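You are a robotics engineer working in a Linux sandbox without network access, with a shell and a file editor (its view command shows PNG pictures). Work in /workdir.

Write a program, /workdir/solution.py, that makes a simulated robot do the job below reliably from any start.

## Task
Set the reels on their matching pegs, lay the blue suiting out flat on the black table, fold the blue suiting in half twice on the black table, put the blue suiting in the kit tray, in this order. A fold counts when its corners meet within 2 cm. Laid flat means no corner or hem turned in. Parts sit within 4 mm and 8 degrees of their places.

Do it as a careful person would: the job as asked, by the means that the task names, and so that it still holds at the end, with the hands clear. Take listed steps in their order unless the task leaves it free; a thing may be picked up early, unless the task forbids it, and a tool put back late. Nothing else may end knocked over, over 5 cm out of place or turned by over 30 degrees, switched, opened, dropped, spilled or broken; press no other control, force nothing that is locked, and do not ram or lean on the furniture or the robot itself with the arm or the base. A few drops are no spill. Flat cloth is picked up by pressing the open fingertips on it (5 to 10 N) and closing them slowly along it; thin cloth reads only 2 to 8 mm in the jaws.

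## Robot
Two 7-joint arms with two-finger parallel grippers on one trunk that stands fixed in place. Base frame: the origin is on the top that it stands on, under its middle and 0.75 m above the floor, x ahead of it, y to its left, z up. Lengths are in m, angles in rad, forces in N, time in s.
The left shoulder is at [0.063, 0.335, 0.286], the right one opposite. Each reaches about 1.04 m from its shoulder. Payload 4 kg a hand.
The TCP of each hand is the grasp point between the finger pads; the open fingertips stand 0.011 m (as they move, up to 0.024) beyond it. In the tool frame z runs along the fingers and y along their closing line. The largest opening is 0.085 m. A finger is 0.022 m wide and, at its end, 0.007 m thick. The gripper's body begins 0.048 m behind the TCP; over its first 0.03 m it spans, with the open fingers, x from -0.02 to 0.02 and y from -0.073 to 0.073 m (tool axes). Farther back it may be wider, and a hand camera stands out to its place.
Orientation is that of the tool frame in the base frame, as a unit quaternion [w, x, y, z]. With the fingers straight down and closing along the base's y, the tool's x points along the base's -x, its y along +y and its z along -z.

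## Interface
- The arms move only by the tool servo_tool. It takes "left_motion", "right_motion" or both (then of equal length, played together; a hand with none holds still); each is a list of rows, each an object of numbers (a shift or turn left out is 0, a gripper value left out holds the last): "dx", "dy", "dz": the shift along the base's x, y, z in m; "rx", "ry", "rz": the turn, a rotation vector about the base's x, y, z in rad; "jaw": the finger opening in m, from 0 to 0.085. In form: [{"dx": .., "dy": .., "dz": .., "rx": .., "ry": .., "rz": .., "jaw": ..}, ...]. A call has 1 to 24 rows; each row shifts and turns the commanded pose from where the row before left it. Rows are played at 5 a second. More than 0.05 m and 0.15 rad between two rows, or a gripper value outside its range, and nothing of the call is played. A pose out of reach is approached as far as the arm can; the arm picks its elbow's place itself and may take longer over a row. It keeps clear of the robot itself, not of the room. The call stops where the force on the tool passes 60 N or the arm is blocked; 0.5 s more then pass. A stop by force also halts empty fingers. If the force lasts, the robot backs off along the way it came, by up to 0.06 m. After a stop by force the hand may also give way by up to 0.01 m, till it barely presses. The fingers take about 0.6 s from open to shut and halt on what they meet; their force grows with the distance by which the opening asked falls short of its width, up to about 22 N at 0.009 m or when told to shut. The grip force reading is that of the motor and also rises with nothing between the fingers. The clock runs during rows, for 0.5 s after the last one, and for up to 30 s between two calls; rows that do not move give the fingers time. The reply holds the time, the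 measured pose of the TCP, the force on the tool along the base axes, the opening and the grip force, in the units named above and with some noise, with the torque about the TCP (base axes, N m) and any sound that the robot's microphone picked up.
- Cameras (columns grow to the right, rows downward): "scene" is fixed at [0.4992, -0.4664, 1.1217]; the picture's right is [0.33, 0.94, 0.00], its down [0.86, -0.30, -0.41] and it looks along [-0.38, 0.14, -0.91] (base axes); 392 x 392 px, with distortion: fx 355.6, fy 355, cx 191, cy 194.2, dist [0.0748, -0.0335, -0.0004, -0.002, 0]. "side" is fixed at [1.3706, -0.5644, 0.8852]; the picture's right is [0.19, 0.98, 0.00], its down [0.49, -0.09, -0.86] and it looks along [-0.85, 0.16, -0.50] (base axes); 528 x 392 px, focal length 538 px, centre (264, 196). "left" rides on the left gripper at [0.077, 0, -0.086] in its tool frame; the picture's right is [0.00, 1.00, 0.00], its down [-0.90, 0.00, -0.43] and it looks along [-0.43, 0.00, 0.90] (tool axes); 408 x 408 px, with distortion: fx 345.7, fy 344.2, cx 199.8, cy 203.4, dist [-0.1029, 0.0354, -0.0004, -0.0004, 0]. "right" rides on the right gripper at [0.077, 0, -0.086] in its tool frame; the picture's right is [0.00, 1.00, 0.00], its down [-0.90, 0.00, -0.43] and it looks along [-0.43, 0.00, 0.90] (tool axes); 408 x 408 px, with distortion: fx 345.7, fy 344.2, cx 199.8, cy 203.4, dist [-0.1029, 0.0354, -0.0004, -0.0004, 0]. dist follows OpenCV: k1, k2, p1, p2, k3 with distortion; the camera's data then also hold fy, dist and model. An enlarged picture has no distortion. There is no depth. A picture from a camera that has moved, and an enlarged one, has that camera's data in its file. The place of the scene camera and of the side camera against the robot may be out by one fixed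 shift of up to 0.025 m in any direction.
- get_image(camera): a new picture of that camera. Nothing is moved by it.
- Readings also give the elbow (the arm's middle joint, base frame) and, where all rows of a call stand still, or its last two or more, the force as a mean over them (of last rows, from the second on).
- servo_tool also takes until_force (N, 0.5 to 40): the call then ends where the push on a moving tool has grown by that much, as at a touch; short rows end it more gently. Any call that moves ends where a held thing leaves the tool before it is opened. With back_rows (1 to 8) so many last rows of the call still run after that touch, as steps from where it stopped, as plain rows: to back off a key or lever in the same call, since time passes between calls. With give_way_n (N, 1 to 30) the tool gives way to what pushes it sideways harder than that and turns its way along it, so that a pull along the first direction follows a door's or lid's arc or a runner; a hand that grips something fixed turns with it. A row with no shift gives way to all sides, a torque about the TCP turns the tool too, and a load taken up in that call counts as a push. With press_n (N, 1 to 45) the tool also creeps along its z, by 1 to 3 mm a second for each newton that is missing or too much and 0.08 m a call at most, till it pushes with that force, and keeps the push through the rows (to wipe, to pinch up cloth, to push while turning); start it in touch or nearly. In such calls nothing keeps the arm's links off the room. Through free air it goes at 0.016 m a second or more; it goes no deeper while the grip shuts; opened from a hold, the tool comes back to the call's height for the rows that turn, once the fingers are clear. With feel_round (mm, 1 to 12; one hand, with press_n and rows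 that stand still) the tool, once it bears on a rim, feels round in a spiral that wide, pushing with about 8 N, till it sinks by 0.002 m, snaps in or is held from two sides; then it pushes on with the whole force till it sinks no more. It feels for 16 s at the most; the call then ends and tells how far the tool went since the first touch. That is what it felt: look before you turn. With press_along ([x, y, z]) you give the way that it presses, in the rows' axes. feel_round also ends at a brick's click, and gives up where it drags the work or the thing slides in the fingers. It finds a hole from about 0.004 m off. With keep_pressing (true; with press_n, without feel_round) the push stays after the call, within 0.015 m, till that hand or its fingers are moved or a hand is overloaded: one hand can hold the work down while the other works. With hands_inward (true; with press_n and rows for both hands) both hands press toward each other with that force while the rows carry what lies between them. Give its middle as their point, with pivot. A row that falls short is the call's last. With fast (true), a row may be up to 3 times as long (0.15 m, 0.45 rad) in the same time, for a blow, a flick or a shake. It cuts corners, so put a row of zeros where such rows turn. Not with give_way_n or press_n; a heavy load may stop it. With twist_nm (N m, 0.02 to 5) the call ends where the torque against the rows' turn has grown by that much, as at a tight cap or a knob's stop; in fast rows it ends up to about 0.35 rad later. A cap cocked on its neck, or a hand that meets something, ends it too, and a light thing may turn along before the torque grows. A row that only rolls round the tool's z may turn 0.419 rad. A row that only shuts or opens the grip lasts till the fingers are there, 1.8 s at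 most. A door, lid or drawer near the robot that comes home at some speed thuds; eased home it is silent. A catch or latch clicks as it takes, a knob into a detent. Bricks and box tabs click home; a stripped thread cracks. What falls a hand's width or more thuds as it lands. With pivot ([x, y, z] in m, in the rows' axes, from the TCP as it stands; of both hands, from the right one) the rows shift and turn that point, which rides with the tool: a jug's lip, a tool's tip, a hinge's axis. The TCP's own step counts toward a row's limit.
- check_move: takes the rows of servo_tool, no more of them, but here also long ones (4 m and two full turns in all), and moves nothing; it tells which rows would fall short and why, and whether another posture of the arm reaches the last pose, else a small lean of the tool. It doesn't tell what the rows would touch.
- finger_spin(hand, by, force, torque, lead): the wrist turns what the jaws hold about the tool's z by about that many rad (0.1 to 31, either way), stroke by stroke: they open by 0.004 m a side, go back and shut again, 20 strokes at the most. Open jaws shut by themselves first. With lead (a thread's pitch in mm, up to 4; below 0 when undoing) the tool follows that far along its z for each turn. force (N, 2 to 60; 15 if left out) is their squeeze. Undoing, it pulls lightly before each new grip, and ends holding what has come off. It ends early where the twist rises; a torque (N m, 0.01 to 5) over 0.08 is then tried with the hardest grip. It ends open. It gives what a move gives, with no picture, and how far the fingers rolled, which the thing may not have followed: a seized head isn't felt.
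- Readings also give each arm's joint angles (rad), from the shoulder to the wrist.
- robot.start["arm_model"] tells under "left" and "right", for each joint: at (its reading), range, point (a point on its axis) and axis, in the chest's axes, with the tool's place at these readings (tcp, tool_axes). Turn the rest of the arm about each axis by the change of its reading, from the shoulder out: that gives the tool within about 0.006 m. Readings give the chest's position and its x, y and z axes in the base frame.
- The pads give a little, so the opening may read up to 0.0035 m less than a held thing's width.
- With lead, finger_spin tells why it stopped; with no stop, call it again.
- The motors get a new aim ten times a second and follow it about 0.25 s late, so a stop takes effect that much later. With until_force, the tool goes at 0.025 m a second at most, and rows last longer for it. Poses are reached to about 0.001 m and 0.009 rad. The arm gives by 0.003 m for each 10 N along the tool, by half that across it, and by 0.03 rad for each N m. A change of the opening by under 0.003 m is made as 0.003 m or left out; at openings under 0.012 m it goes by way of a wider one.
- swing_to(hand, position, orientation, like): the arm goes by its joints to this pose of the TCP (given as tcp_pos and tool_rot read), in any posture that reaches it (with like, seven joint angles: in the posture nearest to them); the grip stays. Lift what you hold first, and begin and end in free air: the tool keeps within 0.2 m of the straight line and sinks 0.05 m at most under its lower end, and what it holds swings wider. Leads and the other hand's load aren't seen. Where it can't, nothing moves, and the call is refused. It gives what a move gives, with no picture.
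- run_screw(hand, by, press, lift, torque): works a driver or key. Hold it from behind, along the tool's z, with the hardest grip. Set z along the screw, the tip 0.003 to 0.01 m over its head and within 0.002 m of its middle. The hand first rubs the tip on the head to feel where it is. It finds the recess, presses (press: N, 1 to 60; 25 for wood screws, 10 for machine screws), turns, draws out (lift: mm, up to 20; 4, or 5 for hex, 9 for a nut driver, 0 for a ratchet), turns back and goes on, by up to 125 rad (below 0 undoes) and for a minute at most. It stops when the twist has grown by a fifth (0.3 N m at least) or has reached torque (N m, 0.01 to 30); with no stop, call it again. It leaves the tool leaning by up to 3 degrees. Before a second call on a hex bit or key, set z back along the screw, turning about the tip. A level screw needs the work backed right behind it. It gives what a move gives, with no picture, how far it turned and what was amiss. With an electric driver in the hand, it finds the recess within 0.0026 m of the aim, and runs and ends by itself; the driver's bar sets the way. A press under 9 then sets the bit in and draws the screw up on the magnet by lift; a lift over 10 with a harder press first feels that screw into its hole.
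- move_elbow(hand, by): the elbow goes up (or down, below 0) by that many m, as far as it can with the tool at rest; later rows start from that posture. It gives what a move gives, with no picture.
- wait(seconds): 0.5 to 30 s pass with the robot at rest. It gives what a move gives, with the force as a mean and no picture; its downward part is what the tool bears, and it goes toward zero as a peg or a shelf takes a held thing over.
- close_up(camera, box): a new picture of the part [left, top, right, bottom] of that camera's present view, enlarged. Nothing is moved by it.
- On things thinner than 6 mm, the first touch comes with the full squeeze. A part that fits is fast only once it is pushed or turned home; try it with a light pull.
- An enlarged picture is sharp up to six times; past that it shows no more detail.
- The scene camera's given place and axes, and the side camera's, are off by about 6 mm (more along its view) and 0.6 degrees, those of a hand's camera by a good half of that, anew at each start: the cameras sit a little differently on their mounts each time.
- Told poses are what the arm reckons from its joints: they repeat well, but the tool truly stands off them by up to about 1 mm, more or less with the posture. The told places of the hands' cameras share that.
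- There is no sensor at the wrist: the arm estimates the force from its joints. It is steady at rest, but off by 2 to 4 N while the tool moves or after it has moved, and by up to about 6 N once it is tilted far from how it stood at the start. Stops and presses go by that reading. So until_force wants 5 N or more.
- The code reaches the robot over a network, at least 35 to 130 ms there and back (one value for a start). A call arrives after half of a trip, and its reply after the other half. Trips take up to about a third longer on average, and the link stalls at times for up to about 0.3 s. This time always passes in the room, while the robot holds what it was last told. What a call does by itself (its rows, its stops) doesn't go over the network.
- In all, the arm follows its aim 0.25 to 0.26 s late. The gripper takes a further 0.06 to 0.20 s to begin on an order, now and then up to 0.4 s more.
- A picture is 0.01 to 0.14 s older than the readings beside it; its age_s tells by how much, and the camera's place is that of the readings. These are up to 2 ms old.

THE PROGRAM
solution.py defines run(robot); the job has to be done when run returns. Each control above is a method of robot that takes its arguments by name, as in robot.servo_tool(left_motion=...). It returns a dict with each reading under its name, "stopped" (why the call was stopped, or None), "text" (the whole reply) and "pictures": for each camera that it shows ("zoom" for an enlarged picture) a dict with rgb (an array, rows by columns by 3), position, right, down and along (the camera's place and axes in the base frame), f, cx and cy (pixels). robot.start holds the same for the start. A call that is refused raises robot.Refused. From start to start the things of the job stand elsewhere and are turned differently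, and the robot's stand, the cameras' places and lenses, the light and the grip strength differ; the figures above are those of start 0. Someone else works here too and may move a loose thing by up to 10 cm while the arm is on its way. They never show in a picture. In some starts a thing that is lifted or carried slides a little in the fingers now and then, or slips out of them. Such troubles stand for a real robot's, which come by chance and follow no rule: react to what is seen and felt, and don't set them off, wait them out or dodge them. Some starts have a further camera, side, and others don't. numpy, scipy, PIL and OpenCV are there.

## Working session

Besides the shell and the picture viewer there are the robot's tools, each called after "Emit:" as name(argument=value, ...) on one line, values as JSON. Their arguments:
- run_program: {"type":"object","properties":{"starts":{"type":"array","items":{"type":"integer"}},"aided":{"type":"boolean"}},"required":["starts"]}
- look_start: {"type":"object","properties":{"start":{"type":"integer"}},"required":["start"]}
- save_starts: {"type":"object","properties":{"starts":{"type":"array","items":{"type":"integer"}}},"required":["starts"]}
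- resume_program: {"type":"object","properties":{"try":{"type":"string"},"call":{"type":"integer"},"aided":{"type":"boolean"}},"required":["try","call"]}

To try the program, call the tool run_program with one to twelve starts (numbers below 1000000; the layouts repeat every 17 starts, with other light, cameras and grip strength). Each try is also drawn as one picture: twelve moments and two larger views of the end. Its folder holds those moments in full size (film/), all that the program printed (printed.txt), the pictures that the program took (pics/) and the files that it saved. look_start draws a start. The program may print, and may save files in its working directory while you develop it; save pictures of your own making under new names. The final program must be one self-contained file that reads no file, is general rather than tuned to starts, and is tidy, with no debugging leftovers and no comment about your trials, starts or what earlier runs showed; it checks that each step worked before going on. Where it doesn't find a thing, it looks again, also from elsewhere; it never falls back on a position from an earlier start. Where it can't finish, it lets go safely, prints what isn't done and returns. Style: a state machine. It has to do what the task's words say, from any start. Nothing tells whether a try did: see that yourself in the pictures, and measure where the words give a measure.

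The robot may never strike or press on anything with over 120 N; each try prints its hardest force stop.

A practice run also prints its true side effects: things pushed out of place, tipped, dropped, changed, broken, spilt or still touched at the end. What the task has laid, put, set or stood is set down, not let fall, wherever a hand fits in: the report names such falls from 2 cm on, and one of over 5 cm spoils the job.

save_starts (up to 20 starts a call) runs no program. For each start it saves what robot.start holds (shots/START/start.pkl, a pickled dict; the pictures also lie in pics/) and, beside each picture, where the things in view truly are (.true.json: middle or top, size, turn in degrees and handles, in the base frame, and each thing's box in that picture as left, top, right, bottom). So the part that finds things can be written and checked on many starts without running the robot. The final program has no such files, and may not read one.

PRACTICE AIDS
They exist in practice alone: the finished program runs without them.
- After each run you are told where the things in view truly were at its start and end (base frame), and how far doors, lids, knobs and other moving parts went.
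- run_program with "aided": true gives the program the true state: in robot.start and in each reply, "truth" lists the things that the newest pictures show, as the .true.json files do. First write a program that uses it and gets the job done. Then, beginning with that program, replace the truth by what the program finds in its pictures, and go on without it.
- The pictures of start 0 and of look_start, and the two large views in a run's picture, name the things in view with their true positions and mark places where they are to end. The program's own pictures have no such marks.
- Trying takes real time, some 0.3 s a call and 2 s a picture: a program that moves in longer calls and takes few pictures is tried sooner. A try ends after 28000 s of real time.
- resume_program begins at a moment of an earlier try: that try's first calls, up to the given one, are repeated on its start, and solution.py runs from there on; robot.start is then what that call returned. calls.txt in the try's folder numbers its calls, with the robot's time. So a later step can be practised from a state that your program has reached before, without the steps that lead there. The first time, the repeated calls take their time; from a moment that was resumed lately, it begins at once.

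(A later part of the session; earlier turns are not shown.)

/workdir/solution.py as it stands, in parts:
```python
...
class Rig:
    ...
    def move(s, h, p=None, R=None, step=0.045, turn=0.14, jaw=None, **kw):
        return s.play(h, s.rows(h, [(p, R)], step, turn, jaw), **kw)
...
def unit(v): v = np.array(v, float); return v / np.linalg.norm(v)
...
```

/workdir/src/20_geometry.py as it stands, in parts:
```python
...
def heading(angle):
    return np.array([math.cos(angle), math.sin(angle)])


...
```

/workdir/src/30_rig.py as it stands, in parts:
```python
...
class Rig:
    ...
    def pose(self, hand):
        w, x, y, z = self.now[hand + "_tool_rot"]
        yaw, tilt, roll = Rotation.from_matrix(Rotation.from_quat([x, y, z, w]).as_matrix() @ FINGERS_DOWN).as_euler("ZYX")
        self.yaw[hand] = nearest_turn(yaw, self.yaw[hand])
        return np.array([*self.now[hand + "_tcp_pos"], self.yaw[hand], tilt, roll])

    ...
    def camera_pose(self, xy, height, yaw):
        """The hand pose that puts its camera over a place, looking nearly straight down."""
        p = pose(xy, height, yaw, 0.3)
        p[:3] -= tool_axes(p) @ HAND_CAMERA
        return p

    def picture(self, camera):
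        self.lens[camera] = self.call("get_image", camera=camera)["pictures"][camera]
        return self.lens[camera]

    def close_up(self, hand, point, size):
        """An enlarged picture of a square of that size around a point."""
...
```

```bash
cd /workdir; cat dev/lib0.py; echo ------; cat dev/e12.py; echo -----; cat dev/e17.py; echo -----; cat dev/e18.py; echo ----; cat dev/e19.py; cat dev/last.sh dev/vz.py dev/mont.py dev/tv.py
```

```text
import math, time, json, pickle
import numpy as np, cv2
from scipy.spatial.transform import Rotation as Rot

def quat_to_mat(q):
    return Rot.from_quat([q[1], q[2], q[3], q[0]]).as_matrix()
def mat_to_quat(R):
    x, y, z, w = Rot.from_matrix(R).as_quat()
    return [float(w), float(x), float(y), float(z)]
DOWN = np.diag([-1.0, 1.0, -1.0])
def down(yaw=0.0, tilt=0.0):
    """fingers down, camera looking toward yaw; tilt>0 leans the fingers back toward the camera"""
    return (Rot.from_euler('z', yaw) * Rot.from_euler('y', tilt)).as_matrix() @ DOWN

class Rig:
    def __init__(s, robot):
        s.robot = robot; s.last = robot.start; s.log = []; s.n = 0
    def keep(s, r):
        s.last = {**s.last, **r}
        return r
    def pos(s, h): return np.array(s.last[h + '_tcp_pos'], float)
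    def rot(s, h): return quat_to_mat(s.last[h + '_tool_rot'])
    def rows(s, h, way, step=0.045, turn=0.14, jaw=None):
        p, R = s.pos(h), s.rot(h); out = []
        for w in way:
            q = p if w[0] is None else np.array(w[0], float)
            Q = R if w[1] is None else w[1]
            v = Rot.from_matrix(Q @ R.T).as_rotvec()
            n = max(1, math.ceil(np.linalg.norm(q - p) / step), math.ceil(np.linalg.norm(v) / turn))
            for i in range(n):
                row = dict(zip(('dx', 'dy', 'dz', 'rx', 'ry', 'rz'), map(float, [*((q - p) / n), *(v / n)])))
                if jaw is not None: row['jaw'] = float(jaw)
                out.append(row)
            p, R = q, Q
        return out
    def play(s, h, rows, **kw):
        for i in range(0, len(rows), 24):
            r = s.keep(s.robot.servo_tool(**{h + '_motion': rows[i:i + 24]}, **kw))
            if r['stopped']:
                print('  stopped', r['stopped']); break
        return r
    def move(s, h, p=None, R=None, step=0.045, turn=0.14, jaw=None, **kw):
        return s.play(h, s.rows(h, [(p, R)], step, turn, jaw), **kw)
    def path(s, h, pts, step=0.045, turn=0.14, jaw=None, **kw):
        return s.play(h, s.rows(h, [w if isinstance(w, tuple) and len(w)==2 else (w, None) for w in pts], step, turn, jaw), **kw)
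    def jaw(s, h, j):
        return s.play(h, [{'jaw': float(j)}])
    def pic(s, cam, box=None, tag=''):
        r = s.robot.get_image(camera=cam) if box is None else s.robot.close_up(camera=cam, box=[int(b) for b in box])
        s.keep({k: v for k, v in r.items() if k != 'pictures'})
        p = r['pictures'][cam if box is None else 'zoom']
        s.log.append(dict(tag=tag, cam=cam, pic=p, truth=r.get('truth')))
        return p
    def show(s, h, tag=''):
        L = s.last
        print(tag, 't', L['time'], h, L[h + '_tcp_pos'], 'F', L[h + '_ft_force'], 'gap', L[h + '_finger_gap'], 'gf', L[h + '_gripper_force'], 'q', L[h + '_joint angles'], 'el', L[h + '_elbow'])
    def cloth(s):
        for t in (s.last.get('truth') or []):
            if isinstance(t, dict) and t.get('name') == 'blue suiting': return t
    def dump(s):
        pickle.dump(s.log, open('log.pkl', 'wb'))

def project(pic, P):
    d = np.atleast_2d(np.asarray(P, float)) - pic['position']
    z = d @ pic['along']; x = d @ pic['right'] / z; y = d @ pic['down'] / z
    if pic.get('dist') is not None:
        k1, k2, p1, p2, k3 = pic['dist']; r2 = x * x + y * y
        k = 1 + r2 * (k1 + r2 * (k2 + r2 * k3))
        x, y = x * k + 2 * p1 * x * y + p2 * (r2 + 2 * x * x), y * k + p1 * (r2 + 2 * y * y) + 2 * p2 * x * y
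    return np.stack([pic['f'] * x + pic['cx'], pic.get('fy', pic['f']) * y + pic['cy']], -1)

def zoom_at(g, cam, P, size, tag=''):
    pic = g.robot.start['pictures'][cam] if cam in g.robot.start.get('pictures', {}) else g.cams[cam]
    u, v = project(pic, P)[0]
    r = 0.5 * size * pic['f'] / ((np.array(P) - pic['position']) @ pic['along'])
    H, W = pic['rgb'].shape[:2]
    r = min(r, H / 2 - 1)
    u = min(max(u, r), W - r); v = min(max(v, r), H - r)
    return g.pic(cam, [u - r, v - r, u + r, v + r], tag)

def pinch(g, h, xy, yaw, opening=0.04, force=7, n=6, z0=0.03):
    g.path(h, [([xy[0], xy[1], 0.09], down(yaw)), ([xy[0], xy[1], z0], None)], jaw=opening)
    r = g.play(h, [{'jaw': opening}] * 4, press_n=force); g.show(h, 'pressed')
    r = g.play(h, [{'jaw': float(j)} for j in np.linspace(opening, 0, n + 1)[1:]], press_n=force); g.show(h, 'closed')
    return r

def ortho(pic, x0, x1, y0, y1, res=0.001, z=0.0):
    xs = np.arange(x0, x1, res); ys = np.arange(y0, y1, res)
    X, Y = np.meshgrid(xs, ys, indexing='ij')
    P = np.stack([X, Y, np.full_like(X, z)], -1).reshape(-1, 3)
    uv = project(pic, P).reshape(*X.shape, 2).astype(np.float32)
    return cv2.remap(np.ascontiguousarray(pic['rgb']), uv[..., 0], uv[..., 1], cv2.INTER_LINEAR)

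LOG = []
def say(*a):
    LOG.append(' '.join(str(x) for x in a))
    open('log.txt', 'w').write('\n'.join(LOG) + '\n')
def r3(v): return np.round(np.asarray(v, float), 3).tolist()
def wrap(a): return (a + math.pi) % (2 * math.pi) - math.pi
CAM_IN_TOOL = np.array([0.077, 0, -0.086])
def look(g, c, size=0.40, tag='', h=0.52, via=True):
    R = down(0, 0.30); cam = np.array([c[0], c[1], h]); p = cam - R @ CAM_IN_TOOL
    q = g.pos('right')
    g.path('right', ([([q[0], q[1], max(q[2], 0.09)], None)] if via else []) + [(p, R)], step=0.05, turn=0.15, jaw=0.085)
    f = 345.7; u = 200; v = 203 - f * math.tan(0.145); r = f * size / 2 / h
    pic = g.pic('right', [u - r, max(0, v - r), u + r, max(0, v - r) + 2 * r], tag)
    c = g.cloth(); say('look', tag, c and (c['own_corners'], c['lies_open'], c['top_z']), 't', g.last['time'])
    return pic
def near_yaw(yaw, p):
    ref = 0.9
    return ref + (yaw - ref + math.pi / 2) % math.pi - math.pi / 2
def grab(g, xy, closing, opening=0.045, force=7, n=6, h='right'):
    yaw = near_yaw(closing - math.pi / 2, xy)
    g.path(h, [([xy[0], xy[1], 0.08], down(yaw)), ([xy[0], xy[1], 0.026], None)], jaw=opening, step=0.05, turn=0.15)
    g.play(h, [{'jaw': opening}] * 2, press_n=force); z1 = g.pos(h)[2]; f1 = g.last[h + '_ft_force'][2]
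    g.play(h, [{'jaw': float(j)} for j in np.linspace(opening, 0, n + 1)[1:]], press_n=force)
    say('grab', r3(xy), round(math.degrees(closing)), 'z', z1, f1, g.pos(h)[2], g.last[h + '_ft_force'][2], 'gap', g.last[h + '_finger_gap'], 't', g.last['time'])
    return g.last[h + '_finger_gap']
KEYS = {4082: 0, 4495: 17, 4168: 34, 4192: 51, 4813: 68, 3703: 85, 4004: 102, 4897: 119, 3772: 136, 4106: 2, 3706: 19, 4638: 4, 3931: 21, 3634: 9, 4341: 26}
def which(robot): return KEYS.get(int(round(robot.start['right_tcp_pos'][0] * 1e4)))
def fit_square(C, L, centre=None):
    best = None
    for s in (1, -1):
        U = np.array([[-1, -1], [1, -1], [1, 1], [-1, 1]]) * [1, s] * L / 2
        u = U[:, 0] + 1j * U[:, 1]; c = C[:, 0] + 1j * C[:, 1]; m = c.mean()
        k = ((c - m) * u.conj()).sum()
        if best is None or abs(k) > best[0]:
            t = u * k / abs(k) + (m if centre is None else centre[0] + 1j * centre[1]); best = (abs(k), np.stack([t.real, t.imag], 1))
    return best[1]
def slide(g, p, q, force=5, opening=0.0, step=0.015, h='right', closing=None):
    p = np.array(p); q = np.array(q); d = q - p
    yaw = near_yaw((math.atan2(d[1], d[0]) + math.pi / 2 if closing is None else closing) - math.pi / 2, p)
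    g.path(h, [([*p, 0.08], down(yaw)), ([*p, 0.027], None)], jaw=opening, step=0.05, turn=0.15)
    t0 = g.last['time']
    g.play(h, [{'jaw': opening}] * 1, press_n=force); z1 = g.pos(h)[2]; f1 = g.last[h + '_ft_force']; t1 = g.last['time']
    n = max(2, math.ceil(np.linalg.norm(d) / step))
    g.play(h, [{'dx': float(d[0] / n), 'dy': float(d[1] / n)}] * n, press_n=force)
    say('slide', r3(p), r3(q), 'z', z1, f1, r3(g.pos(h)), g.last[h + '_ft_force'], 'dt', round(t1 - t0, 1), round(g.last['time'] - t1, 1))
def side(g, P, size, tag=''):
    return zoom_at(g, 'side', P, size, tag)
def tip_z(tilt): return 0.0245 * math.cos(tilt) + 0.011 * abs(math.sin(tilt))
def grab2(g, h, xy, yaw, tilt, opening=0.04, force=7, n=6):
    R = down(yaw, tilt)
    g.path(h, [([xy[0], xy[1], 0.08], R), ([xy[0], xy[1], tip_z(tilt) + 0.001], None)], jaw=opening, step=0.05, turn=0.15)
    g.play(h, [{'jaw': opening}] * 2, press_n=force, press_along=[0, 0, -1]); p1 = g.pos(h); f1 = g.last[h + '_ft_force'][2]
    g.play(h, [{'jaw': float(j)} for j in np.linspace(opening, 0, n + 1)[1:]], press_n=force, press_along=[0, 0, -1])
    say('grab', h, r3(xy), 'at', r3(p1), f1, g.pos(h)[2], g.last[h + '_ft_force'][2], 'gap', g.last[h + '_finger_gap'], 'q', g.last[h + '_joint angles'], 't', g.last['time'])
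    return g.last[h + '_finger_gap']
def both(g, ways, step=0.02, turn=0.1, jaw=None, **kw):
    """ways: list of {hand: (p, R)}"""
    cur = {h: (g.pos(h), g.rot(h)) for h in ('left', 'right')}; rows = {'left': [], 'right': []}
    for w in ways:
        d = {}
        for h in cur:
            p, R = cur[h]; q, Q = w.get(h, (p, R)); q = np.array(q, float); Q = R if Q is None else Q
            d[h] = (q - p, Rot.from_matrix(Q @ R.T).as_rotvec()); cur[h] = (q, Q)
        n = max(1, *[math.ceil(np.linalg.norm(a) / step) for a, b in d.values()], *[math.ceil(np.linalg.norm(b) / turn) for a, b in d.values()])
        for h in cur:
            row = dict(zip(('dx', 'dy', 'dz', 'rx', 'ry', 'rz'), map(float, [*(d[h][0] / n), *(d[h][1] / n)])))
            if jaw is not None: row['jaw'] = jaw
            rows[h] += [row] * n
    for i in range(0, len(rows['left']), 24):
        r = g.keep(g.robot.servo_tool(left_motion=rows['left'][i:i + 24], right_motion=rows['right'][i:i + 24], **kw))
        if r['stopped']: say('STOPPED', r['stopped']); break
    say('both err', r3(g.pos('left') - cur['left'][0]), r3(g.pos('right') - cur['right'][0]), 'gaps', g.last['left_finger_gap'], g.last['right_finger_gap'], 'F', g.last['left_ft_force'], g.last['right_ft_force'])
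def unit(v): v = np.array(v, float); return v / np.linalg.norm(v)
D = math.radians
def pinch2(g, h, xy, yaw, tilt=0.0, opening=0.05, force=7, n=8, lift=0.012):
    R = down(yaw, tilt)
    g.path(h, [([xy[0], xy[1], 0.07], R), ([xy[0], xy[1], tip_z(tilt) - 0.003], None)], jaw=opening, step=0.05, turn=0.15)
    g.play(h, [{'jaw': opening}] * 4, press_n=force, press_along=[0, 0, -1]); p1 = g.pos(h); f1 = g.last[h + '_ft_force'][2]
    g.play(h, [{'jaw': float(j)} for j in np.linspace(opening, 0, n + 1)[1:]], press_n=force, press_along=[0, 0, -1])
    g0 = g.last[h + '_finger_gap']; z2 = g.pos(h)[2]
    if lift: g.play(h, [{'dz': lift / 2}] * 2)
    say('pinch', h, r3(xy), 'at', r3(p1), f1, z2, 'gap', g0, g.last[h + '_finger_gap'], 't', g.last['time'])
    return g.last[h + '_finger_gap']
def corners(g): return np.array(g.cloth()['own_corners'])
def pinch3(g, h, xy, yaw, tilt=0.0, opening=0.045, force=7, n=9, lift=0.014):
    R = down(yaw, tilt)
    g.path(h, [([xy[0], xy[1], 0.08], R), ([xy[0], xy[1], tip_z(tilt) - 0.003], None)], jaw=opening, step=0.05, turn=0.15)
    t0 = g.last['time']
    g.play(h, [{'jaw': opening}] * 3, press_n=force, press_along=[0, 0, -1]); p1 = g.pos(h); f1 = g.last[h + '_ft_force'][2]
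    g.play(h, [{'jaw': float(j), 'rz': 0.001 * (-1) ** i} for i, j in enumerate(np.linspace(opening, 0, n + 1)[1:])] + [{'rz': 0.001}], press_n=force, press_along=[0, 0, -1])
    g0 = g.last[h + '_finger_gap']; z2 = g.pos(h)[2]
    if lift: g.play(h, [{'dz': lift / 2}] * 2)
    say('pinch', h, r3(xy), 'z', p1[2], f1, z2, 'gap', g0, g.last[h + '_finger_gap'], 'dt', round(g.last['time'] - t0, 1))
    return g.last[h + '_finger_gap']
def blue(rgb):
    f = cv2.GaussianBlur(rgb.astype(np.float32), (0, 0), 1.2)
    m = ((f[..., 2] - 0.5 * (f[..., 0] + f[..., 1])) / (f.sum(-1) + 30) > 0.085).astype(np.uint8)
    m = cv2.morphologyEx(m, cv2.MORPH_CLOSE, np.ones((5, 5), np.uint8))
    return m
def outline(pic):
    m = blue(pic['rgb']); cs, _ = cv2.findContours(m, cv2.RETR_EXTERNAL, cv2.CHAIN_APPROX_NONE)
    c = max(cs, key=cv2.contourArea)[:, 0].astype(float)
    d = np.array(pic['along']) + np.outer((c[:, 0] - pic['cx']) / pic['f'], pic['right']) + np.outer((c[:, 1] - pic['cy']) / pic['f'], pic['down'])
    return (pic['position'] + d * (-pic['position'][2] / d[:, 2])[:, None])[:, :2]
def corner_dirs(pic, c, r=0.045):
    O = outline(pic); i = np.argmin(np.linalg.norm(O - c, axis=1)); n = len(O); out = []
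    for s in (1, -1):
        k = i
        while np.linalg.norm(O[k % n] - O[i]) < r: k += s
        out.append(unit(O[k % n] - O[i]))
    return O[i], out
def ang(v): return math.atan2(v[1], v[0])
def turn_to(g, h, p, yaw0, yaw1, tilt=0.0):
    n = max(1, math.ceil(abs(yaw1 - yaw0) / 1.5)); a = g.pos(h)
    return [(a + (np.array(p) - a) * k / n, down(yaw0 + (yaw1 - yaw0) * k / n, tilt)) for k in range(1, n + 1)]
------
def run(robot):
    g = Rig(robot); g.keep(robot.wait(seconds=0.5))
    g.cams={'side':g.pic('side')}
    C=corners(g)[:,:2]; m=C.mean(0)
    ex=unit(C[3]+C[2]-C[0]-C[1]); ey=np.array([-ex[1],ex[0]]); a=math.atan2(ex[1],ex[0])
    w=0.04
    PR=(C[0]+C[3])/2+ey*0.025
    PL=(C[1]+C[2])/2-ey*0.025
    pinch2(g,'right',PR,a+D(90),0,w)
    g.path('left',[([0.36,-0.30,0.22],down(D(80),D(30))),([0.22,-0.46,0.12],None)],jaw=w)
    pinch2(g,'left',PL,a+D(90),D(30),w)
    side(g,[0.2,-0.6,0.03],0.35)
    def at(dx,z): return {'left':([*(PL+ex*dx),z],None),'right':([*(PR+ex*dx),z],None)}
    both(g,[at(0,0.08),at(-0.03,0.165)],step=0.02)
    side(g,[0.2,-0.57,0.07],0.35); say(g.cloth()['own_corners'])
    both(g,[at(0.0,0.13),at(0.06,0.07),at(0.125,0.033)],step=0.015)
    side(g,[0.25,-0.57,0.05],0.35); say(g.cloth()['own_corners'])
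    rel=[{'jaw':0.02},{'dx':0.015,'dz':0.003},{'dx':0.015,'dz':0.02},{'dz':0.04}]
    g.keep(robot.servo_tool(left_motion=rel,right_motion=rel))
    g.move('left',[0.45,-0.15,0.25])
    look(g,[0.25,-0.58],0.36,'folded')
    C=corners(g)[:,:2]
    # second fold
    ends=[(C[0]+C[3])/2,(C[1]+C[2])/2]; u=unit(ends[1]-ends[0]); n=np.array([u[1],-u[0]])
    P=(ends[0]+ends[1])/2+n*0.069
    pinch2(g,'right',P,math.atan2(n[1],n[0]),0,0.05)
    g.path('right',[[*P,0.08],[*(P-u*0.03),0.17]],step=0.02)
    side(g,[*P,0.07],0.3); say(g.cloth()['own_corners'])
    g.path('right',[[*P,0.13],[*(P+u*0.06),0.07],[*(P+u*0.13),0.035]],step=0.015)
    side(g,[*P,0.05],0.3); say(g.cloth()['own_corners'])
    g.play('right',[{'jaw':0.025},{'dy':0.015,'dz':0.003},{'dy':0.015,'dz':0.02},{'dz':0.04}])
    look(g,P+u*0.06,0.3,'folded2')
    g.dump()
-----
def run(robot):
    g = Rig(robot); g.keep(robot.wait(seconds=0.5))
    g.cams={'side':g.pic('side')}
    w=0.04; T=D(45)
    def two(rows,**kw): g.keep(robot.servo_tool(left_motion=rows,right_motion=rows,**kw))
    for v in range(3):
        C=corners(g)[:,:2]
        ey=unit(C[2]-C[3]); ex=np.array([ey[1],-ey[0]]); a=ang(ex)
        PR=C[3]-ex*(0.008+w/2)+ey*0.02; PL=C[2]-ex*(0.008+w/2)-ey*0.02
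        sep=0.245
        pinch3(g,'right',PR,a+D(90),0,w)
        if v==0: g.path('left',[([0.42,-0.25,0.22],down(D(80),D(35)))],jaw=w)
        pinch3(g,'left',PL,a+D(90),T,w)
        def at(x,z,az=90): return {'left':([x,-0.49,z],down(D(az),T)),'right':([x,-0.49-sep,z],down(D(90)))}
        both(g,[at(0.28,0.15),at(0.2,0.30,80),at(0.105,0.32,60)],step=0.035)
        side(g,[0.12,-0.6,0.15],0.45)
        if v==0:
            both(g,[at(0.14,0.27,65),at(0.22,0.17,80),at(0.33,0.07),at(0.385,0.06),at(0.385,0.035)],step=0.025)
            side(g,[0.33,-0.6,0.02],0.36)
            two([{'jaw':0.03},{'dz':0.03},{'dz':0.04}])
        elif v==1:
            both(g,[at(0.14,0.27,65),at(0.22,0.17,80),at(0.33,0.07),at(0.345,0.055),at(0.335,0.03)],step=0.025)
            side(g,[0.33,-0.6,0.02],0.36)
            two([{'jaw':0.03},{'dz':0.03},{'dz':0.04}])
        else:
            both(g,[at(0.14,0.27,65),at(0.22,0.17,80),at(0.33,0.055),at(0.322,0.024)],step=0.025)
            side(g,[0.33,-0.6,0.02],0.36)
            two([{'jaw':0.0}]*2,press_n=6,press_along=[0,0,-1])
            two([{'jaw':float(j),'dx':0.003} for j in np.linspace(0,0.045,8)[1:]]+[{'rz':0.001}]*2,press_n=6,press_along=[0,0,-1])
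            two([{'dz':0.03}]*3)
        g.move('left',[0.42,-0.27,0.2])
        look(g,[0.22,-0.6],0.42,'laid')
        if v==0:
            C=corners(g)[:,:2]; p=(C[0]+C[1])/2+[0.02,0]
            slide(g,p,p+[-0.06,0.0])
            look(g,[0.22,-0.6],0.42,'back')
    g.dump()
-----
def rel(g):
    C=corners(g); return np.round((C-C[1])[:,:2]*1000).astype(int).tolist(), r3(C[:,2])
def run(robot):
    g = Rig(robot); g.keep(robot.wait(seconds=0.5))
    g.cams={'side':g.pic('side')}
    u=np.array([0,1.]); h='right'
    pic=look(g,[0.28,-0.5],0.3,'0'); say(rel(g))
    for inside,outside,still in [(0.03,0.012,1.0),(0.045,0.012,1.0),(0.035,0.008,0.0)]:
        O=outline(pic); xm=(O[:,0].min()+O[:,0].max())/2
        ye=O[abs(O[:,0]-xm)<0.012][:,1].max(); w=inside+outside
        P=np.array([xm,ye+(outside-inside)/2])
        g.path(h,[([*P,0.08],down(0)),([*P,0.022],None)],jaw=w,step=0.05,turn=0.15)
        g.play(h,[{'jaw':w}]*3,press_n=7); n=10
        g.play(h,[{'jaw':float(j),'dy':-still*w/2/n,'rz':0.001*(-1)**i} for i,j in enumerate(np.linspace(w,0,n+1)[1:])]+[{'rz':0.001}],press_n=7)
        g0=g.last['right_finger_gap']
        g.play(h,[{'dz':0.007}]*2); say('gap',g0,g.last['right_finger_gap'])
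        P=g.pos(h)[:2]
        g.path(h,[[*(P-u*0.02),0.08],[*(P-u*0.08),0.19],[*(P-u*0.18),0.19]],step=0.025)
        P=P-u*0.18
        side(g,[*P,0.11],0.25); say(g.cloth()['own_corners'],g.last['right_finger_gap'])
        g.path(h,[[*(P+u*0.04),0.145],[*(P+u*0.10),0.075],[*(P+u*0.17),0.035]],step=0.015)
        side(g,[*(P+u*0.1),0.04],0.25)
        g.play(h,[{'jaw':0.025},{'dy':0.015,'dz':0.003},{'dy':0.015,'dz':0.02},{'dz':0.04}])
        pic=look(g,P+u*0.1,0.3,'A'); say(rel(g))
    g.dump()
----
def run(robot):
    g = Rig(robot); g.keep(robot.wait(seconds=0.5))
    g.cams={'side':g.pic('side')}
    w=0.04; T=D(45)
    def two(rows,**kw): g.keep(robot.servo_tool(left_motion=rows,right_motion=rows,**kw))
    for v,(xe,lip) in enumerate([(0.385,0.008),(0.40,0.002),(0.378,0.008)]):
        C=corners(g)[:,:2]; C=C[np.argsort(C[:,0])[:2]]; B,A=C[np.argsort(C[:,1])]
        ey=unit(A-B); ex=np.array([ey[1],-ey[0]]); a=ang(ex)
        PR=B+ex*(lip+w/2)+ey*0.02; PL=A+ex*(lip+w/2)-ey*0.02
        if PL[1]<-0.55 or PL[0]<0.13: say('out of zone'); break
        sep=0.245
        if pinch3(g,'right',PR,a+D(90),0,w)<0.001: break
        if pinch3(g,'left',PL,min(a+D(90),D(80)),T,w)<0.001: break
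        def at(x,z,az=90): return {'left':([x,-0.49,z],down(D(az),T)),'right':([x,-0.49-sep,z],down(D(90)))}
        both(g,[at(0.17,0.15,80),at(0.14,0.32,65)],step=0.035)
        both(g,[at(0.165,0.27,70),at(0.24,0.17,80),at(0.34,0.07),at(xe,0.055),at(xe,0.03)],step=0.025)
        side(g,[0.33,-0.6,0.02],0.36)
        two([{'jaw':0.03},{'dx':0.01,'dz':0.01},{'dz':0.03},{'dz':0.04}])
        g.move('left',[0.42,-0.27,0.2])
        look(g,[0.22,-0.6],0.42,'laid')
        side(g,[0.33,-0.6,0.0],0.36)
    g.dump()
#!/bin/bash
# usage: last.sh cols scale slice
r=$(ls -d /workdir/runs/* | tail -1); date; echo $r; cat $r/log.txt; python /workdir/dev/vz.py L ${1:-3} ${2:-1} ${3:-:}
import sys,glob,os
sys.path.insert(0,'/workdir/dev')
from mont import mont
if sys.argv[1]=='L': sys.argv[1]=sorted(os.listdir('/workdir/runs'))[-1][:3]
fs=[];lab=[];cols=int(sys.argv[2])
import numpy as np
for run in sorted(glob.glob('/workdir/runs/%s*'%sys.argv[1])):
    f=[f for f in sorted(glob.glob(run+'/pics/*.png')) if not os.path.basename(f).startswith('000')]
    if len(sys.argv)>4: f=eval('f[%s]'%sys.argv[4])
    lab+=[run.split('_')[-1][5:]+':'+os.path.basename(x)[:3] for x in f]; fs+=f
    while len(fs)%cols: fs.append(np.zeros((8,8,3),np.uint8)); lab.append('')
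mont(fs,'/workdir/view/a.png',cols,float(sys.argv[3]),lab)
import sys,cv2,numpy as np
def mont(files,out,cols,scale=1.0,labels=None):
    ims=[cv2.imread(f) if isinstance(f,str) else f for f in files]
    ims=[cv2.resize(i,None,fx=scale,fy=scale,interpolation=cv2.INTER_CUBIC if scale>1 else cv2.INTER_AREA) if scale!=1 else i.copy() for i in ims]
    h=max(i.shape[0] for i in ims);w=max(i.shape[1] for i in ims)
    rows=(len(ims)+cols-1)//cols
    M=np.zeros((rows*h,cols*w,3),np.uint8)
    for k,i in enumerate(ims):
        lab=labels[k] if labels else (files[k].split('/')[-1] if isinstance(files[k],str) else str(k))
        cv2.putText(i,str(lab),(3,14),0,0.45,(0,255,255),1)
        M[k//cols*h:k//cols*h+i.shape[0],k%cols*w:k%cols*w+i.shape[1]]=i
    cv2.imwrite(out,M)
if __name__=='__main__':
    mont(sys.argv[4:],sys.argv[1],int(sys.argv[2]),float(sys.argv[3]))
import sys,glob,pickle
sys.path.insert(0,'/workdir/dev')
from mont import mont
exec(''.join(open(f).read() for f in ['/workdir/src/10_head.py','/workdir/src/20_geometry.py','/workdir/src/40_cloth_vision.py']))
def view_of(pic):
    H,W=pic['rgb'].shape[:2]; c=on_level(pic,[[W/2,H/2],[0,H/2],[W,H/2]],0)
    return TopView(pic,c[0],np.linalg.norm(c[1]-c[2])*1.06,0.002)
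def draw(v,c,truth=None):
    im=np.ascontiguousarray((255*(np.clip(v.rgb,0,255)/255)**0.7).astype(np.uint8)[...,::-1])
    px=lambda p:tuple(int(round(a)) for a in ((np.array(p[:2])-v.origin)/v.step)[::-1])
    if c is not None:
        for p,h in zip(c.outline,c.hem): cv2.circle(im,px(p),1,(0,int(255*h),int(255*(1-h))),-1)
        for i in c.tips: cv2.circle(im,px(c.outline[i]),4,(0,255,255),1); cv2.putText(im,'%d'%(9.99*c.corner[i]),px(c.outline[i]+0.014*unit(c.outline[i]-c.centre)+[0.005,-0.005]),0,0.6,(0,255,255),2)
    if truth:
        for t in truth:
            if t.get('name')=='blue suiting':
                for p in t['own_corners']: cv2.drawMarker(im,px(p),(255,0,255),cv2.MARKER_CROSS,11,2)
    return im
if __name__=='__main__':
    ims=[];lab=[]
    for r in sorted(sum([glob.glob('/workdir/runs/'+a+'*') for a in sys.argv[3:]],[])):
        for k,e in enumerate(pickle.load(open(r+'/log.pkl','rb'))):
            if e['cam']!='right': continue
            v=view_of(e['pic']); m=cloth_mask(v); c=Cloth(v,m) if m is not None else None
            im=draw(v,c,e['truth'])
            if c is not None:
                x,y=((c.centre-v.origin)/v.step).astype(int); im=np.pad(im,((200,200),(200,200),(0,0)))[x+30:x+370,y:y+400]
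            ims.append(im); lab.append(r.split('start')[-1]+'.%d'%k)
    mont(ims,'/workdir/view/a.png',int(sys.argv[1]),float(sys.argv[2]),lab)
```

View /workdir/start0/pics/000_scene.png

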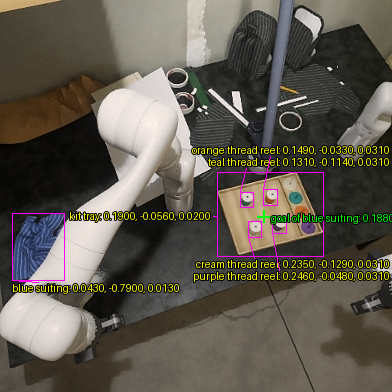

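```bash
cd /workdir; ls shots; cat shots/0/pics/000_scene.true.json | head -150; ls shots/0/pics; cat dev/vr.py
```

```text
0
1
10
1000
102
11
119
12
13
136
14
15
16
17
19
2
2001
21
26
3
30002
34
4
400003
5
51
6
68
7
8
85
9
{"time_s": 0.0, "things": [{"name": "kit tray", "centre": [0.19, -0.056, 0.02], "size": [0.23, 0.29, 0.04], "yaw": -4.0, "tilt": 0, "foot_top_z": [0.0, 0.04], "box": [217, 172, 323, 256]}, {"name": "cream thread reel", "centre": [0.235, -0.129, 0.031], "size": [0.035, 0.035, 0.052], "yaw": -4.0, "tilt": 0, "foot_top_z": [0.005, 0.057], "box": [248, 221, 261, 237]}, {"name": "teal thread reel", "centre": [0.131, -0.114, 0.031], "size": [0.035, 0.035, 0.052], "yaw": -4.0, "tilt": 0, "foot_top_z": [0.005, 0.057], "box": [240, 192, 253, 207]}, {"name": "orange thread reel", "centre": [0.149, -0.033, 0.031], "size": [0.035, 0.035, 0.052], "yaw": -4.0, "tilt": 0, "foot_top_z": [0.005, 0.057], "box": [263, 189, 277, 205]}, {"name": "purple thread reel", "centre": [0.246, -0.048, 0.031], "size": [0.035, 0.035, 0.052], "yaw": -4.0, "tilt": 0, "foot_top_z": [0.005, 0.057], "box": [272, 217, 286, 233]}, {"name": "blue suiting", "centre": [0.043, -0.79, 0.013], "corners": [[-0.051, -0.813, 0.018], [0.137, -0.892, 0.0], [0.11, -0.731, 0.016], [-0.028, -0.708, 0.0]], "top_z": 0.048, "own_corners": [[-0.052, -0.8, 0.0], [-0.028, -0.708, 0.0], [0.006, -0.696, 0.003], [0.137, -0.892, 0.0]], "lies_open": 0.33, "box": [12, 213, 64, 280]}, {"name": "black table", "top": [-0.057, -0.129, 0.0], "size": [1.583, 0.855], "yaw": 90.0}, {"name": "kit tray", "top": [0.188, -0.086, 0.005], "size": [0.22, 0.219], "yaw": -4.0}]}000_left.json
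000_left.png
000_left.true.json
000_right.json
000_right.png
000_right.true.json
000_scene.json
000_scene.png
000_scene.true.json
000_side.json
000_side.png
000_side.true.json
import sys,glob,os
sys.path.insert(0,'/workdir/dev')
from mont import mont
run=sorted(glob.glob('/workdir/runs/%s*'%sys.argv[1]))[-1]
fs=[f for f in sorted(glob.glob(run+'/pics/*.png')) if not os.path.basename(f).startswith('000')]
if len(sys.argv)>4: fs=eval('fs[%s]'%sys.argv[4])
mont(fs,'/workdir/view/a.png',int(sys.argv[2]) if len(sys.argv)>2 else 4,float(sys.argv[3]) if len(sys.argv)>3 else 1)
print(len(fs))
```

```bash
cd /workdir; python - <<'E'
import pickle,json,numpy as np
s=pickle.load(open('shots/0/start.pkl','rb'))
print(s.keys()); print(s['arm_model']); print({k:(v if k!='rgb' else v.shape) for k,v in s['pictures']['left'].items()})
for n in range(17):
    T={}
    for c in ('scene','side','left','right'):
        try: 
            for t in json.load(open(f'shots/{n}/pics/000_{c}.true.json'))['things']: T[t['name']+('_f' if 'top' in t else '')]=t
        except Exception as e: pass
    tr=T.get('kit tray'); f=T.get('kit tray_f')
    print(n,tr and (tr['centre'][:2],tr['yaw'],tr['size']),f and (f['top'][:2],f['size']),[(k.split()[0],v['centre'][:2]) for k,v in T.items() if 'reel' in k], [k for k in T if 'reel' not in k and 'tray' not in k and 'table' not in k and 'suiting' not in k])
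E
```

```text
dict_keys(['stopped', 'text', 'time', 'left_tcp_pos', 'left_tool_rot', 'left_ft_force', 'left_ft_torque', 'left_finger_gap', 'left_gripper_force', 'left_joint angles', 'left_elbow', 'right_tcp_pos', 'right_tool_rot', 'right_ft_force', 'right_ft_torque', 'right_finger_gap', 'right_gripper_force', 'right_joint angles', 'right_elbow', 'chest position', 'chest axes', 'pictures', 'arm_model'])
{'left': {'at': [0.52011, 0.73129, -0.22358, 0.88977, 0.14818, 1.5324, 2.44887], 'range': [[-3.05433, 3.05433], [-2.19911, 2.19911], [-3.05433, 3.05433], [0.03491, 2.53073], [-3.05433, 3.05433], [-2.04204, 2.04204], [-3.05433, 3.05433]], 'point': [[0.06, 0.33, -0.1283], [0.0627, 0.3347, 0.0], [0.1878, 0.2704, 0.1566], [0.3057, 0.1957, 0.3142], [0.4619, 0.0577, 0.3074], [0.5432, -0.0101, 0.3034], [0.5432, -0.0104, 0.136]], 'axis': [[0.0, 0.0, -1.0], [0.4969, 0.8678, 0.0], [0.5795, -0.3318, 0.7444], [0.6278, 0.7642, -0.1481], [0.7686, -0.6386, -0.0372], [0.6391, 0.7691, -0.0005], [0.0006, -0.0011, -1.0]], 'slides': [False, False, False, False, False, False, False], 'tcp': [0.5432, -0.0106, -0.0061], 'tool_axes': [[-1.0, 0.0007, -0.0006], [0.0007, 1.0, -0.0011], [0.0006, -0.0011, -1.0]]}, 'right': {'at': [-0.60545, 0.37664, 0.16616, 1.43676, -0.06248, 1.33221, -2.36684], 'range': [[-3.05433, 3.05433], [-2.19911, 2.19911], [-3.05433, 3.05433], [0.03491, 2.53073], [-3.05433, 3.05433], [-2.04204, 2.04204], [-3.05433, 3.05433]], 'point': [[0.06, -0.33, -0.1283], [0.0569, -0.3344, 0.0], [0.1169, -0.3837, 0.1957], [0.1849, -0.4231, 0.3909], [0.334, -0.5602, 0.3415], [0.4077, -0.6322, 0.3166], [0.408, -0.6322, 0.1491]], 'axis': [[0.0, 0.0, 1.0], [0.5691, 0.8222, 0.0], [-0.3024, 0.2093, -0.9299], [0.6878, 0.7234, -0.0608], [-0.6944, 0.6801, 0.2352], [0.6997, 0.7145, -0.0001], [-0.0007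, 0.0009, 1.0]], 'slides': [False, False, False, False, False, False, False], 'tcp': [0.4081, -0.6323, 0.0071], 'tool_axes': [[-1.0, 0.0002, -0.0007], [0.0002, 1.0, -0.0009], [0.0007, -0.0009, -1.0]]}}
{'position': array([ 0.4662, -0.0094,  0.366 ]), 'right': array([ 0.0018,  1.    , -0.0018]), 'down': array([ 9.023e-01, -8.000e-04,  4.313e-01]), 'along': array([ 0.4313, -0.0024, -0.9023]), 'f': 345.7, 'cx': 199.8, 'cy': 203.4, 'fy': 344.2, 'dist': array([-0.1029,  0.0354, -0.0004, -0.0004,  0.    ]), 'model': 'radial', 'age_s': 0.042, 'rgb': (408, 408, 3)}
0 ([0.19, -0.056], -4.0, [0.23, 0.29, 0.04]) ([0.188, -0.086], [0.22, 0.219]) [('cream', [0.235, -0.129]), ('teal', [0.131, -0.114]), ('orange', [0.149, -0.033]), ('purple', [0.246, -0.048])] []
1 ([0.199, -0.074], 3.0, [0.23, 0.29, 0.04]) ([0.2, -0.105], [0.22, 0.219]) [('cream', [0.252, -0.142]), ('teal', [0.147, -0.139]), ('orange', [0.156, -0.056]), ('purple', [0.254, -0.06])] []
2 ([0.221, -0.154], 89.0, [0.23, 0.29, 0.04]) ([0.252, -0.155], [0.22, 0.219]) [('cream', [0.292, -0.105]), ('teal', [0.283, -0.21]), ('orange', [0.201, -0.196]), ('purple', [0.21, -0.098])] []
3 ([0.226, -0.1], 172.0, [0.23, 0.29, 0.04]) ([0.23, -0.07], [0.22, 0.219]) [('cream', [0.186, -0.024]), ('teal', [0.289, -0.047]), ('orange', [0.264, -0.126]), ('purple', [0.168, -0.104])] []
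4 ([0.22, -0.071], -2.0, [0.23, 0.29, 0.04]) ([0.219, -0.101], [0.22, 0.219]) [('cream', [0.268, -0.142]), ('teal', [0.163, -0.131]), ('orange', [0.179, -0.049]), ('purple', [0.276, -0.06])] []
5 ([0.237, -0.074], 9.0, [0.23, 0.29, 0.04]) ([0.242, -0.104], [0.22, 0.219]) [('cream', [0.297, -0.135]), ('teal', [0.193, -0.144]), ('orange', [0.192, -0.061]), ('purple', [0.29, -0.053])] []
6 ([0.183, -0.093], 179.0, [0.23, 0.29, 0.04]) ([0.183, -0.063], [0.22, 0.219]) [('cream', [0.134, -0.022]), ('teal', [0.239, -0.032]), ('orange', [0.224, -0.114]), ('purple', [0.126, -0.104])] []
7 ([0.19, -0.018], -174.0, [0.23, 0.29, 0.04]) ([0.187, 0.012], [0.22, 0.219]) [('cream', [0.133, 0.046]), ('teal', [0.238, 0.05]), ('orange', [0.234, -0.033]), ('purple', [0.136, -0.036])] []
8 ([0.21, -0.091], 165.0, [0.23, 0.29, 0.04]) ([0.218, -0.061], [0.22, 0.219]) [('cream', [0.181, -0.01]), ('teal', [0.28, -0.045]), ('orange', [0.246, -0.121]), ('purple', [0.153, -0.088])] []
9 ([0.235, -0.069], -8.0, [0.23, 0.29, 0.04]) ([0.231, -0.099], [0.22, 0.219]) [('cream', [0.274, -0.146]), ('teal', [0.171, -0.122]), ('orange', [0.196, -0.043]), ('purple', [0.292, -0.065])] []
10 ([0.232, -0.001], 5.0, [0.23, 0.29, 0.04]) ([0.235, -0.032], [0.22, 0.219]) [('cream', [0.289, -0.066]), ('teal', [0.183, -0.068]), ('orange', [0.189, 0.015]), ('purple', [0.287, 0.016])] []
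11 ([0.227, -0.012], -4.0, [0.23, 0.29, 0.04]) ([0.225, -0.043], [0.22, 0.219]) [('cream', [0.271, -0.086]), ('teal', [0.167, -0.07]), ('orange', [0.187, 0.011]), ('purple', [0.284, -0.005])] []
12 ([0.235, -0.017], -169.0, [0.23, 0.29, 0.04]) ([0.229, 0.013], [0.22, 0.219]) [('cream', [0.173, 0.042]), ('teal', [0.277, 0.054]), ('orange', [0.28, -0.029]), ('purple', [0.182, -0.039])] []
13 ([0.204, -0.096], -172.0, [0.23, 0.29, 0.04]) ([0.2, -0.066], [0.22, 0.219]) [('cream', [0.144, -0.034]), ('teal', [0.249, -0.027]), ('orange', [0.248, -0.11]), ('purple', [0.15, -0.116])] []
14 ([0.193, -0.047], 8.0, [0.23, 0.29, 0.04]) ([0.197, -0.077], [0.22, 0.219]) [('cream', [0.252, -0.109]), ('teal', [0.147, -0.116]), ('orange', [0.149, -0.033]), ('purple', [0.247, -0.027])] []
15 ([0.219, -0.066], 11.0, [0.23, 0.29, 0.04]) ([0.225, -0.096], [0.22, 0.219]) [('cream', [0.281, -0.125]), ('teal', [0.177, -0.137]), ('orange', [0.174, -0.054]), ('purple', [0.272, -0.044])] []
16 ([0.234, -0.107], 1.0, [0.23, 0.29, 0.04]) ([0.235, -0.137], [0.22, 0.219]) [('cream', [0.286, -0.176]), ('teal', [0.18, -0.17]), ('orange', [0.192, -0.088]), ('purple', [0.29, -0.094])] []
```

```bash
cd /workdir; python - <<'E'
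import pickle
s=pickle.load(open('shots/0/start.pkl','rb'))
am={h:{'point':s['arm_model'][h]['point'][:2]} for h in ('left','right')}
open('dev/hook.py','w').write('''

# ---- dev hook
import pickle, time as _time
LOG, PICS, TRUTH = [], [], {}
def r3(v, n=3): return np.round(np.asarray(v, float), n).tolist()
def say(*a):
    LOG.append(' '.join(str(x) for x in a))
    open('log.txt', 'w').write('\\n'.join(LOG) + '\\n')
def dump(): pickle.dump(PICS, open('log.pkl', 'wb'))
_init, _call = Rig.__init__, Rig.call
def init(self, robot):
    if 'arm_model' not in robot.start:
        robot.start.update({k: v for k, v in robot.wait(seconds=0.5).items() if k != 'pictures'})
        robot.start['arm_model'] = %r
        robot.start['pictures'] = {}
    self.ncalls = 0
    for t in robot.start.get('truth') or []: TRUTH[t['name'] + ('_top' if 'top' in t else '')] = t
    _init(self, robot)
def call(self, tool, **kw):
    self.ncalls += 1
    r = _call(self, tool, **kw)
    for t in r.get('truth') or []: TRUTH[t['name'] + ('_top' if 'top' in t else '')] = t
    if tool in ('get_image', 'close_up'):
        PICS.append(dict(cam=kw['camera'], pic=r['pictures'][kw['camera'] if tool == 'get_image' else 'zoom'], truth=r.get('truth'), tag=getattr(self, 'tag', ''), n=self.ncalls,
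                         tcp={h: (r[h + '_tcp_pos'], r[h + '_tool_rot'], r[h + '_finger_gap']) for h in HANDS}))
    return r
Rig.__init__, Rig.call = init, call
''' % am)
E
cat > dev/x1.py <<'E'
def run(robot):
    g = Rig(robot)
    tr, fl = TRUTH['kit tray'], TRUTH['kit tray_top']
    c = np.array(tr['centre'][:2]); n = unit(c - np.array(fl['top'][:2]))
    row = c + 0.11 * n
    g.move({'left': [g.camera_pose([0.22, -0.08], 0.50, 0.0)]})
    g.picture('left')
    g.close_up('left', [*c, 0.03], 0.36)
    g.close_up('left', [*row, 0.02], 0.24)
    for yaw, h in ((0, 0.3), (90, 0.3), (180, 0.3)):
        p = pose(row + 0.04 * heading(deg(yaw)) * -1, h - 0.086, deg(yaw))
        try:
            g.move({'left': [p]})
        except Trouble as e: say(yaw, e)
        say(yaw, r3(g.pose('left')), g.now['left_joint angles'], g.now['time'])
        g.close_up('left', [*row, 0.02], 0.24)
    g.close_up('left', [*row, 0.02], 0.09)
    g.close_up('left', TRUTH['teal thread reel']['centre'], 0.09)
    dump()
E
cat > dev/b.sh <<'E'
#!/bin/bash
# usage: b.sh [extra files]  -> solution.py = src/* + extras
cd /workdir; cat src/*.py "$@" > solution.py; python -m py_compile solution.py && wc -l solution.py
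E
chmod +x dev/b.sh; dev/b.sh dev/hook.py dev/x1.py
```

```text
463 solution.py
```

Emit:
run_program(starts=[0,2,6,7], aided=true)

```text
start 0: the program crashed; ended at 2 s after 2 calls; force stops 0; side effects: none; picture: runs/023_start0/film.png
truly, at the start (base frame, m): kit tray middle [0.19, -0.056, 0.02], turned -4.0 degrees; cream thread reel middle [0.235, -0.129, 0.031], turned -4.0 degrees; teal thread reel middle [0.131, -0.114, 0.031], turned -4.0 degrees; orange thread reel middle [0.149, -0.033, 0.031], turned -4.0 degrees; purple thread reel middle [0.246, -0.048, 0.031], turned -4.0 degrees; blue suiting middle [0.043, -0.79, 0.013], its own corners [[-0.052, -0.8, 0.0], [-0.028, -0.708, 0.0], [0.006, -0.696, 0.003], [0.137, -0.892, 0.0]], 33% lying open; black table top [-0.057, -0.129, 0.0], turned 90.0 degrees; kit tray top [0.188, -0.086, 0.005], turned -4.0 degrees
truly, at the end (base frame, m): kit tray middle [0.19, -0.056, 0.02], turned -4.0 degrees; cream thread reel middle [0.235, -0.129, 0.031], turned -4.0 degrees; teal thread reel middle [0.131, -0.114, 0.031], turned -4.0 degrees; orange thread reel middle [0.149, -0.033, 0.031], turned -4.0 degrees; purple thread reel middle [0.246, -0.048, 0.031], turned -4.0 degrees; blue suiting middle [0.043, -0.79, 0.013], its own corners [[-0.052, -0.8, 0.0], [-0.028, -0.708, 0.0], [0.006, -0.696, 0.003], [0.137, -0.892, 0.0]], 33% lying open; black table top [-0.057, -0.129, 0.0], turned 90.0 degrees; kit tray top [0.188, -0.086, 0.005], turned -4.0 degrees
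Traceback (most recent call last):
  File "solution.py", line 451, in run
    g.picture('left')
    ~~~~~~~~~^^^^^^^^
  File "solution.py", line 230, in picture
    self.lens[camera] = self.call("get_image", camera=camera)["pictures"][camera]
                        ~~~~~~~~~^^^^^^^^^^^^^^^^^^^^^^^^^^^^
  File "solution.py", line 442, in call
    tcp={h: (r[h + '_tcp_pos'], r[h + '_tool_rot'], r[h + '_finger_gap']) for h in HANDS}))
             ~^^^^^^^^^^^^^^^^
KeyError: 'left_tcp_pos'

start 2: the program crashed; ended at 2 s after 2 calls; force stops 0; side effects: none; picture: runs/023_start2/film.png
truly, at the start (base frame, m): kit tray middle [0.221, -0.154, 0.02], turned 89.0 degrees; cream thread reel middle [0.292, -0.105, 0.031], turned 89.0 degrees; teal thread reel middle [0.283, -0.21, 0.031], turned 89.0 degrees; orange thread reel middle [0.201, -0.196, 0.031], turned 89.0 degrees; purple thread reel middle [0.21, -0.098, 0.031], turned 89.0 degrees; blue suiting middle [0.09, -0.758, 0.013], its own corners [[0.03, -0.821, 0.004], [0.01, -0.695, 0.014], [0.05, -0.722, 0.02], [0.215, -0.829, 0.0]], 32% lying open; black table top [-0.057, -0.129, 0.0], turned 90.0 degrees; kit tray top [0.252, -0.155, 0.005], turned 89.0 degrees
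truly, at the end (base frame, m): kit tray middle [0.221, -0.154, 0.02], turned 89.0 degrees; cream thread reel middle [0.292, -0.105, 0.031], turned 89.0 degrees; teal thread reel middle [0.283, -0.21, 0.031], turned 89.0 degrees; orange thread reel middle [0.201, -0.196, 0.031], turned 89.0 degrees; purple thread reel middle [0.21, -0.098, 0.031], turned 89.0 degrees; blue suiting middle [0.09, -0.758, 0.013], its own corners [[0.03, -0.821, 0.004], [0.01, -0.695, 0.014], [0.05, -0.722, 0.02], [0.215, -0.829, 0.0]], 32% lying open; black table top [-0.057, -0.129, 0.0], turned 90.0 degrees; kit tray top [0.252, -0.155, 0.005], turned 89.0 degrees
Traceback (most recent call last):
  File "solution.py", line 451, in run
    g.picture('left')
    ~~~~~~~~~^^^^^^^^
  File "solution.py", line 230, in picture
    self.lens[camera] = self.call("get_image", camera=camera)["pictures"][camera]
                        ~~~~~~~~~^^^^^^^^^^^^^^^^^^^^^^^^^^^^
  File "solution.py", line 442, in call
    tcp={h: (r[h + '_tcp_pos'], r[h + '_tool_rot'], r[h + '_finger_gap']) for h in HANDS}))
             ~^^^^^^^^^^^^^^^^
KeyError: 'left_tcp_pos'

start 6: the program crashed; ended at 3 s after 2 calls; force stops 0; side effects: none; picture: runs/023_start6/film.png
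truly, at the start (base frame, m): kit tray middle [0.183, -0.093, 0.02], turned 179.0 degrees; cream thread reel middle [0.134, -0.022, 0.031], turned 179.0 degrees; teal thread reel middle [0.239, -0.032, 0.031], turned 179.0 degrees; orange thread reel middle [0.224, -0.114, 0.031], turned 179.0 degrees; purple thread reel middle [0.126, -0.104, 0.031], turned 179.0 degrees; blue suiting middle [0.062, -0.809, 0.013], its own corners [[-0.023, -0.846, 0.0], [0.011, -0.722, 0.0], [0.031, -0.721, 0.002], [0.159, -0.913, 0.0]], 33% lying open; black table top [-0.057, -0.228, 0.0], turned 90.0 degrees; kit tray top [0.183, -0.063, 0.005], turned 179.0 degrees
truly, at the end (base frame, m): kit tray middle [0.183, -0.093, 0.02], turned 179.0 degrees; cream thread reel middle [0.134, -0.022, 0.031], turned 179.0 degrees; teal thread reel middle [0.239, -0.032, 0.031], turned 179.0 degrees; orange thread reel middle [0.224, -0.114, 0.031], turned 179.0 degrees; purple thread reel middle [0.126, -0.104, 0.031], turned 179.0 degrees; blue suiting middle [0.062, -0.809, 0.013], its own corners [[-0.023, -0.846, 0.0], [0.011, -0.722, 0.0], [0.031, -0.721, 0.002], [0.159, -0.913, 0.0]], 33% lying open; black table top [-0.057, -0.228, 0.0], turned 90.0 degrees; kit tray top [0.183, -0.063, 0.005], turned 179.0 degrees
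Traceback (most recent call last):
  File "solution.py", line 451, in run
    g.picture('left')
    ~~~~~~~~~^^^^^^^^
  File "solution.py", line 230, in picture
    self.lens[camera] = self.call("get_image", camera=camera)["pictures"][camera]
                        ~~~~~~~~~^^^^^^^^^^^^^^^^^^^^^^^^^^^^
  File "solution.py", line 442, in call
    tcp={h: (r[h + '_tcp_pos'], r[h + '_tool_rot'], r[h + '_finger_gap']) for h in HANDS}))
             ~^^^^^^^^^^^^^^^^
KeyError: 'left_tcp_pos'

start 7: the program crashed; ended at 2 s after 2 calls; force stops 0; side effects: none; picture: runs/023_start7/film.png
truly, at the start (base frame, m): kit tray middle [0.19, -0.018, 0.02], turned -174.0 degrees; cream thread reel middle [0.133, 0.046, 0.031], turned -174.0 degrees; teal thread reel middle [0.238, 0.05, 0.031], turned -174.0 degrees; orange thread reel middle [0.234, -0.033, 0.031], turned -174.0 degrees; purple thread reel middle [0.136, -0.036, 0.031], turned -174.0 degrees; blue suiting middle [0.013, -0.764, 0.014], its own corners [[-0.054, -0.803, 0.0], [-0.077, -0.708, 0.022], [-0.045, -0.712, 0.002], [0.139, -0.829, 0.0]], 29% lying open; black table top [-0.057, -0.128, 0.0], turned 90.0 degrees; kit tray top [0.187, 0.012, 0.005], turned -174.0 degrees
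truly, at the end (base frame, m): kit tray middle [0.19, -0.018, 0.02], turned -174.0 degrees; cream thread reel middle [0.133, 0.046, 0.031], turned -174.0 degrees; teal thread reel middle [0.238, 0.05, 0.031], turned -174.0 degrees; orange thread reel middle [0.234, -0.033, 0.031], turned -174.0 degrees; purple thread reel middle [0.136, -0.036, 0.031], turned -174.0 degrees; blue suiting middle [0.013, -0.764, 0.014], its own corners [[-0.054, -0.803, 0.0], [-0.077, -0.708, 0.022], [-0.045, -0.712, 0.002], [0.139, -0.829, 0.0]], 29% lying open; black table top [-0.057, -0.128, 0.0], turned 90.0 degrees; kit tray top [0.187, 0.012, 0.005], turned -174.0 degrees
Traceback (most recent call last):
  File "solution.py", line 451, in run
    g.picture('left')
    ~~~~~~~~~^^^^^^^^
  File "solution.py", line 230, in picture
    self.lens[camera] = self.call("get_image", camera=camera)["pictures"][camera]
                        ~~~~~~~~~^^^^^^^^^^^^^^^^^^^^^^^^^^^^
  File "solution.py", line 442, in call
    tcp={h: (r[h + '_tcp_pos'], r[h + '_tool_rot'], r[h + '_finger_gap']) for h in HANDS}))
             ~^^^^^^^^^^^^^^^^
KeyError: 'left_tcp_pos'
```

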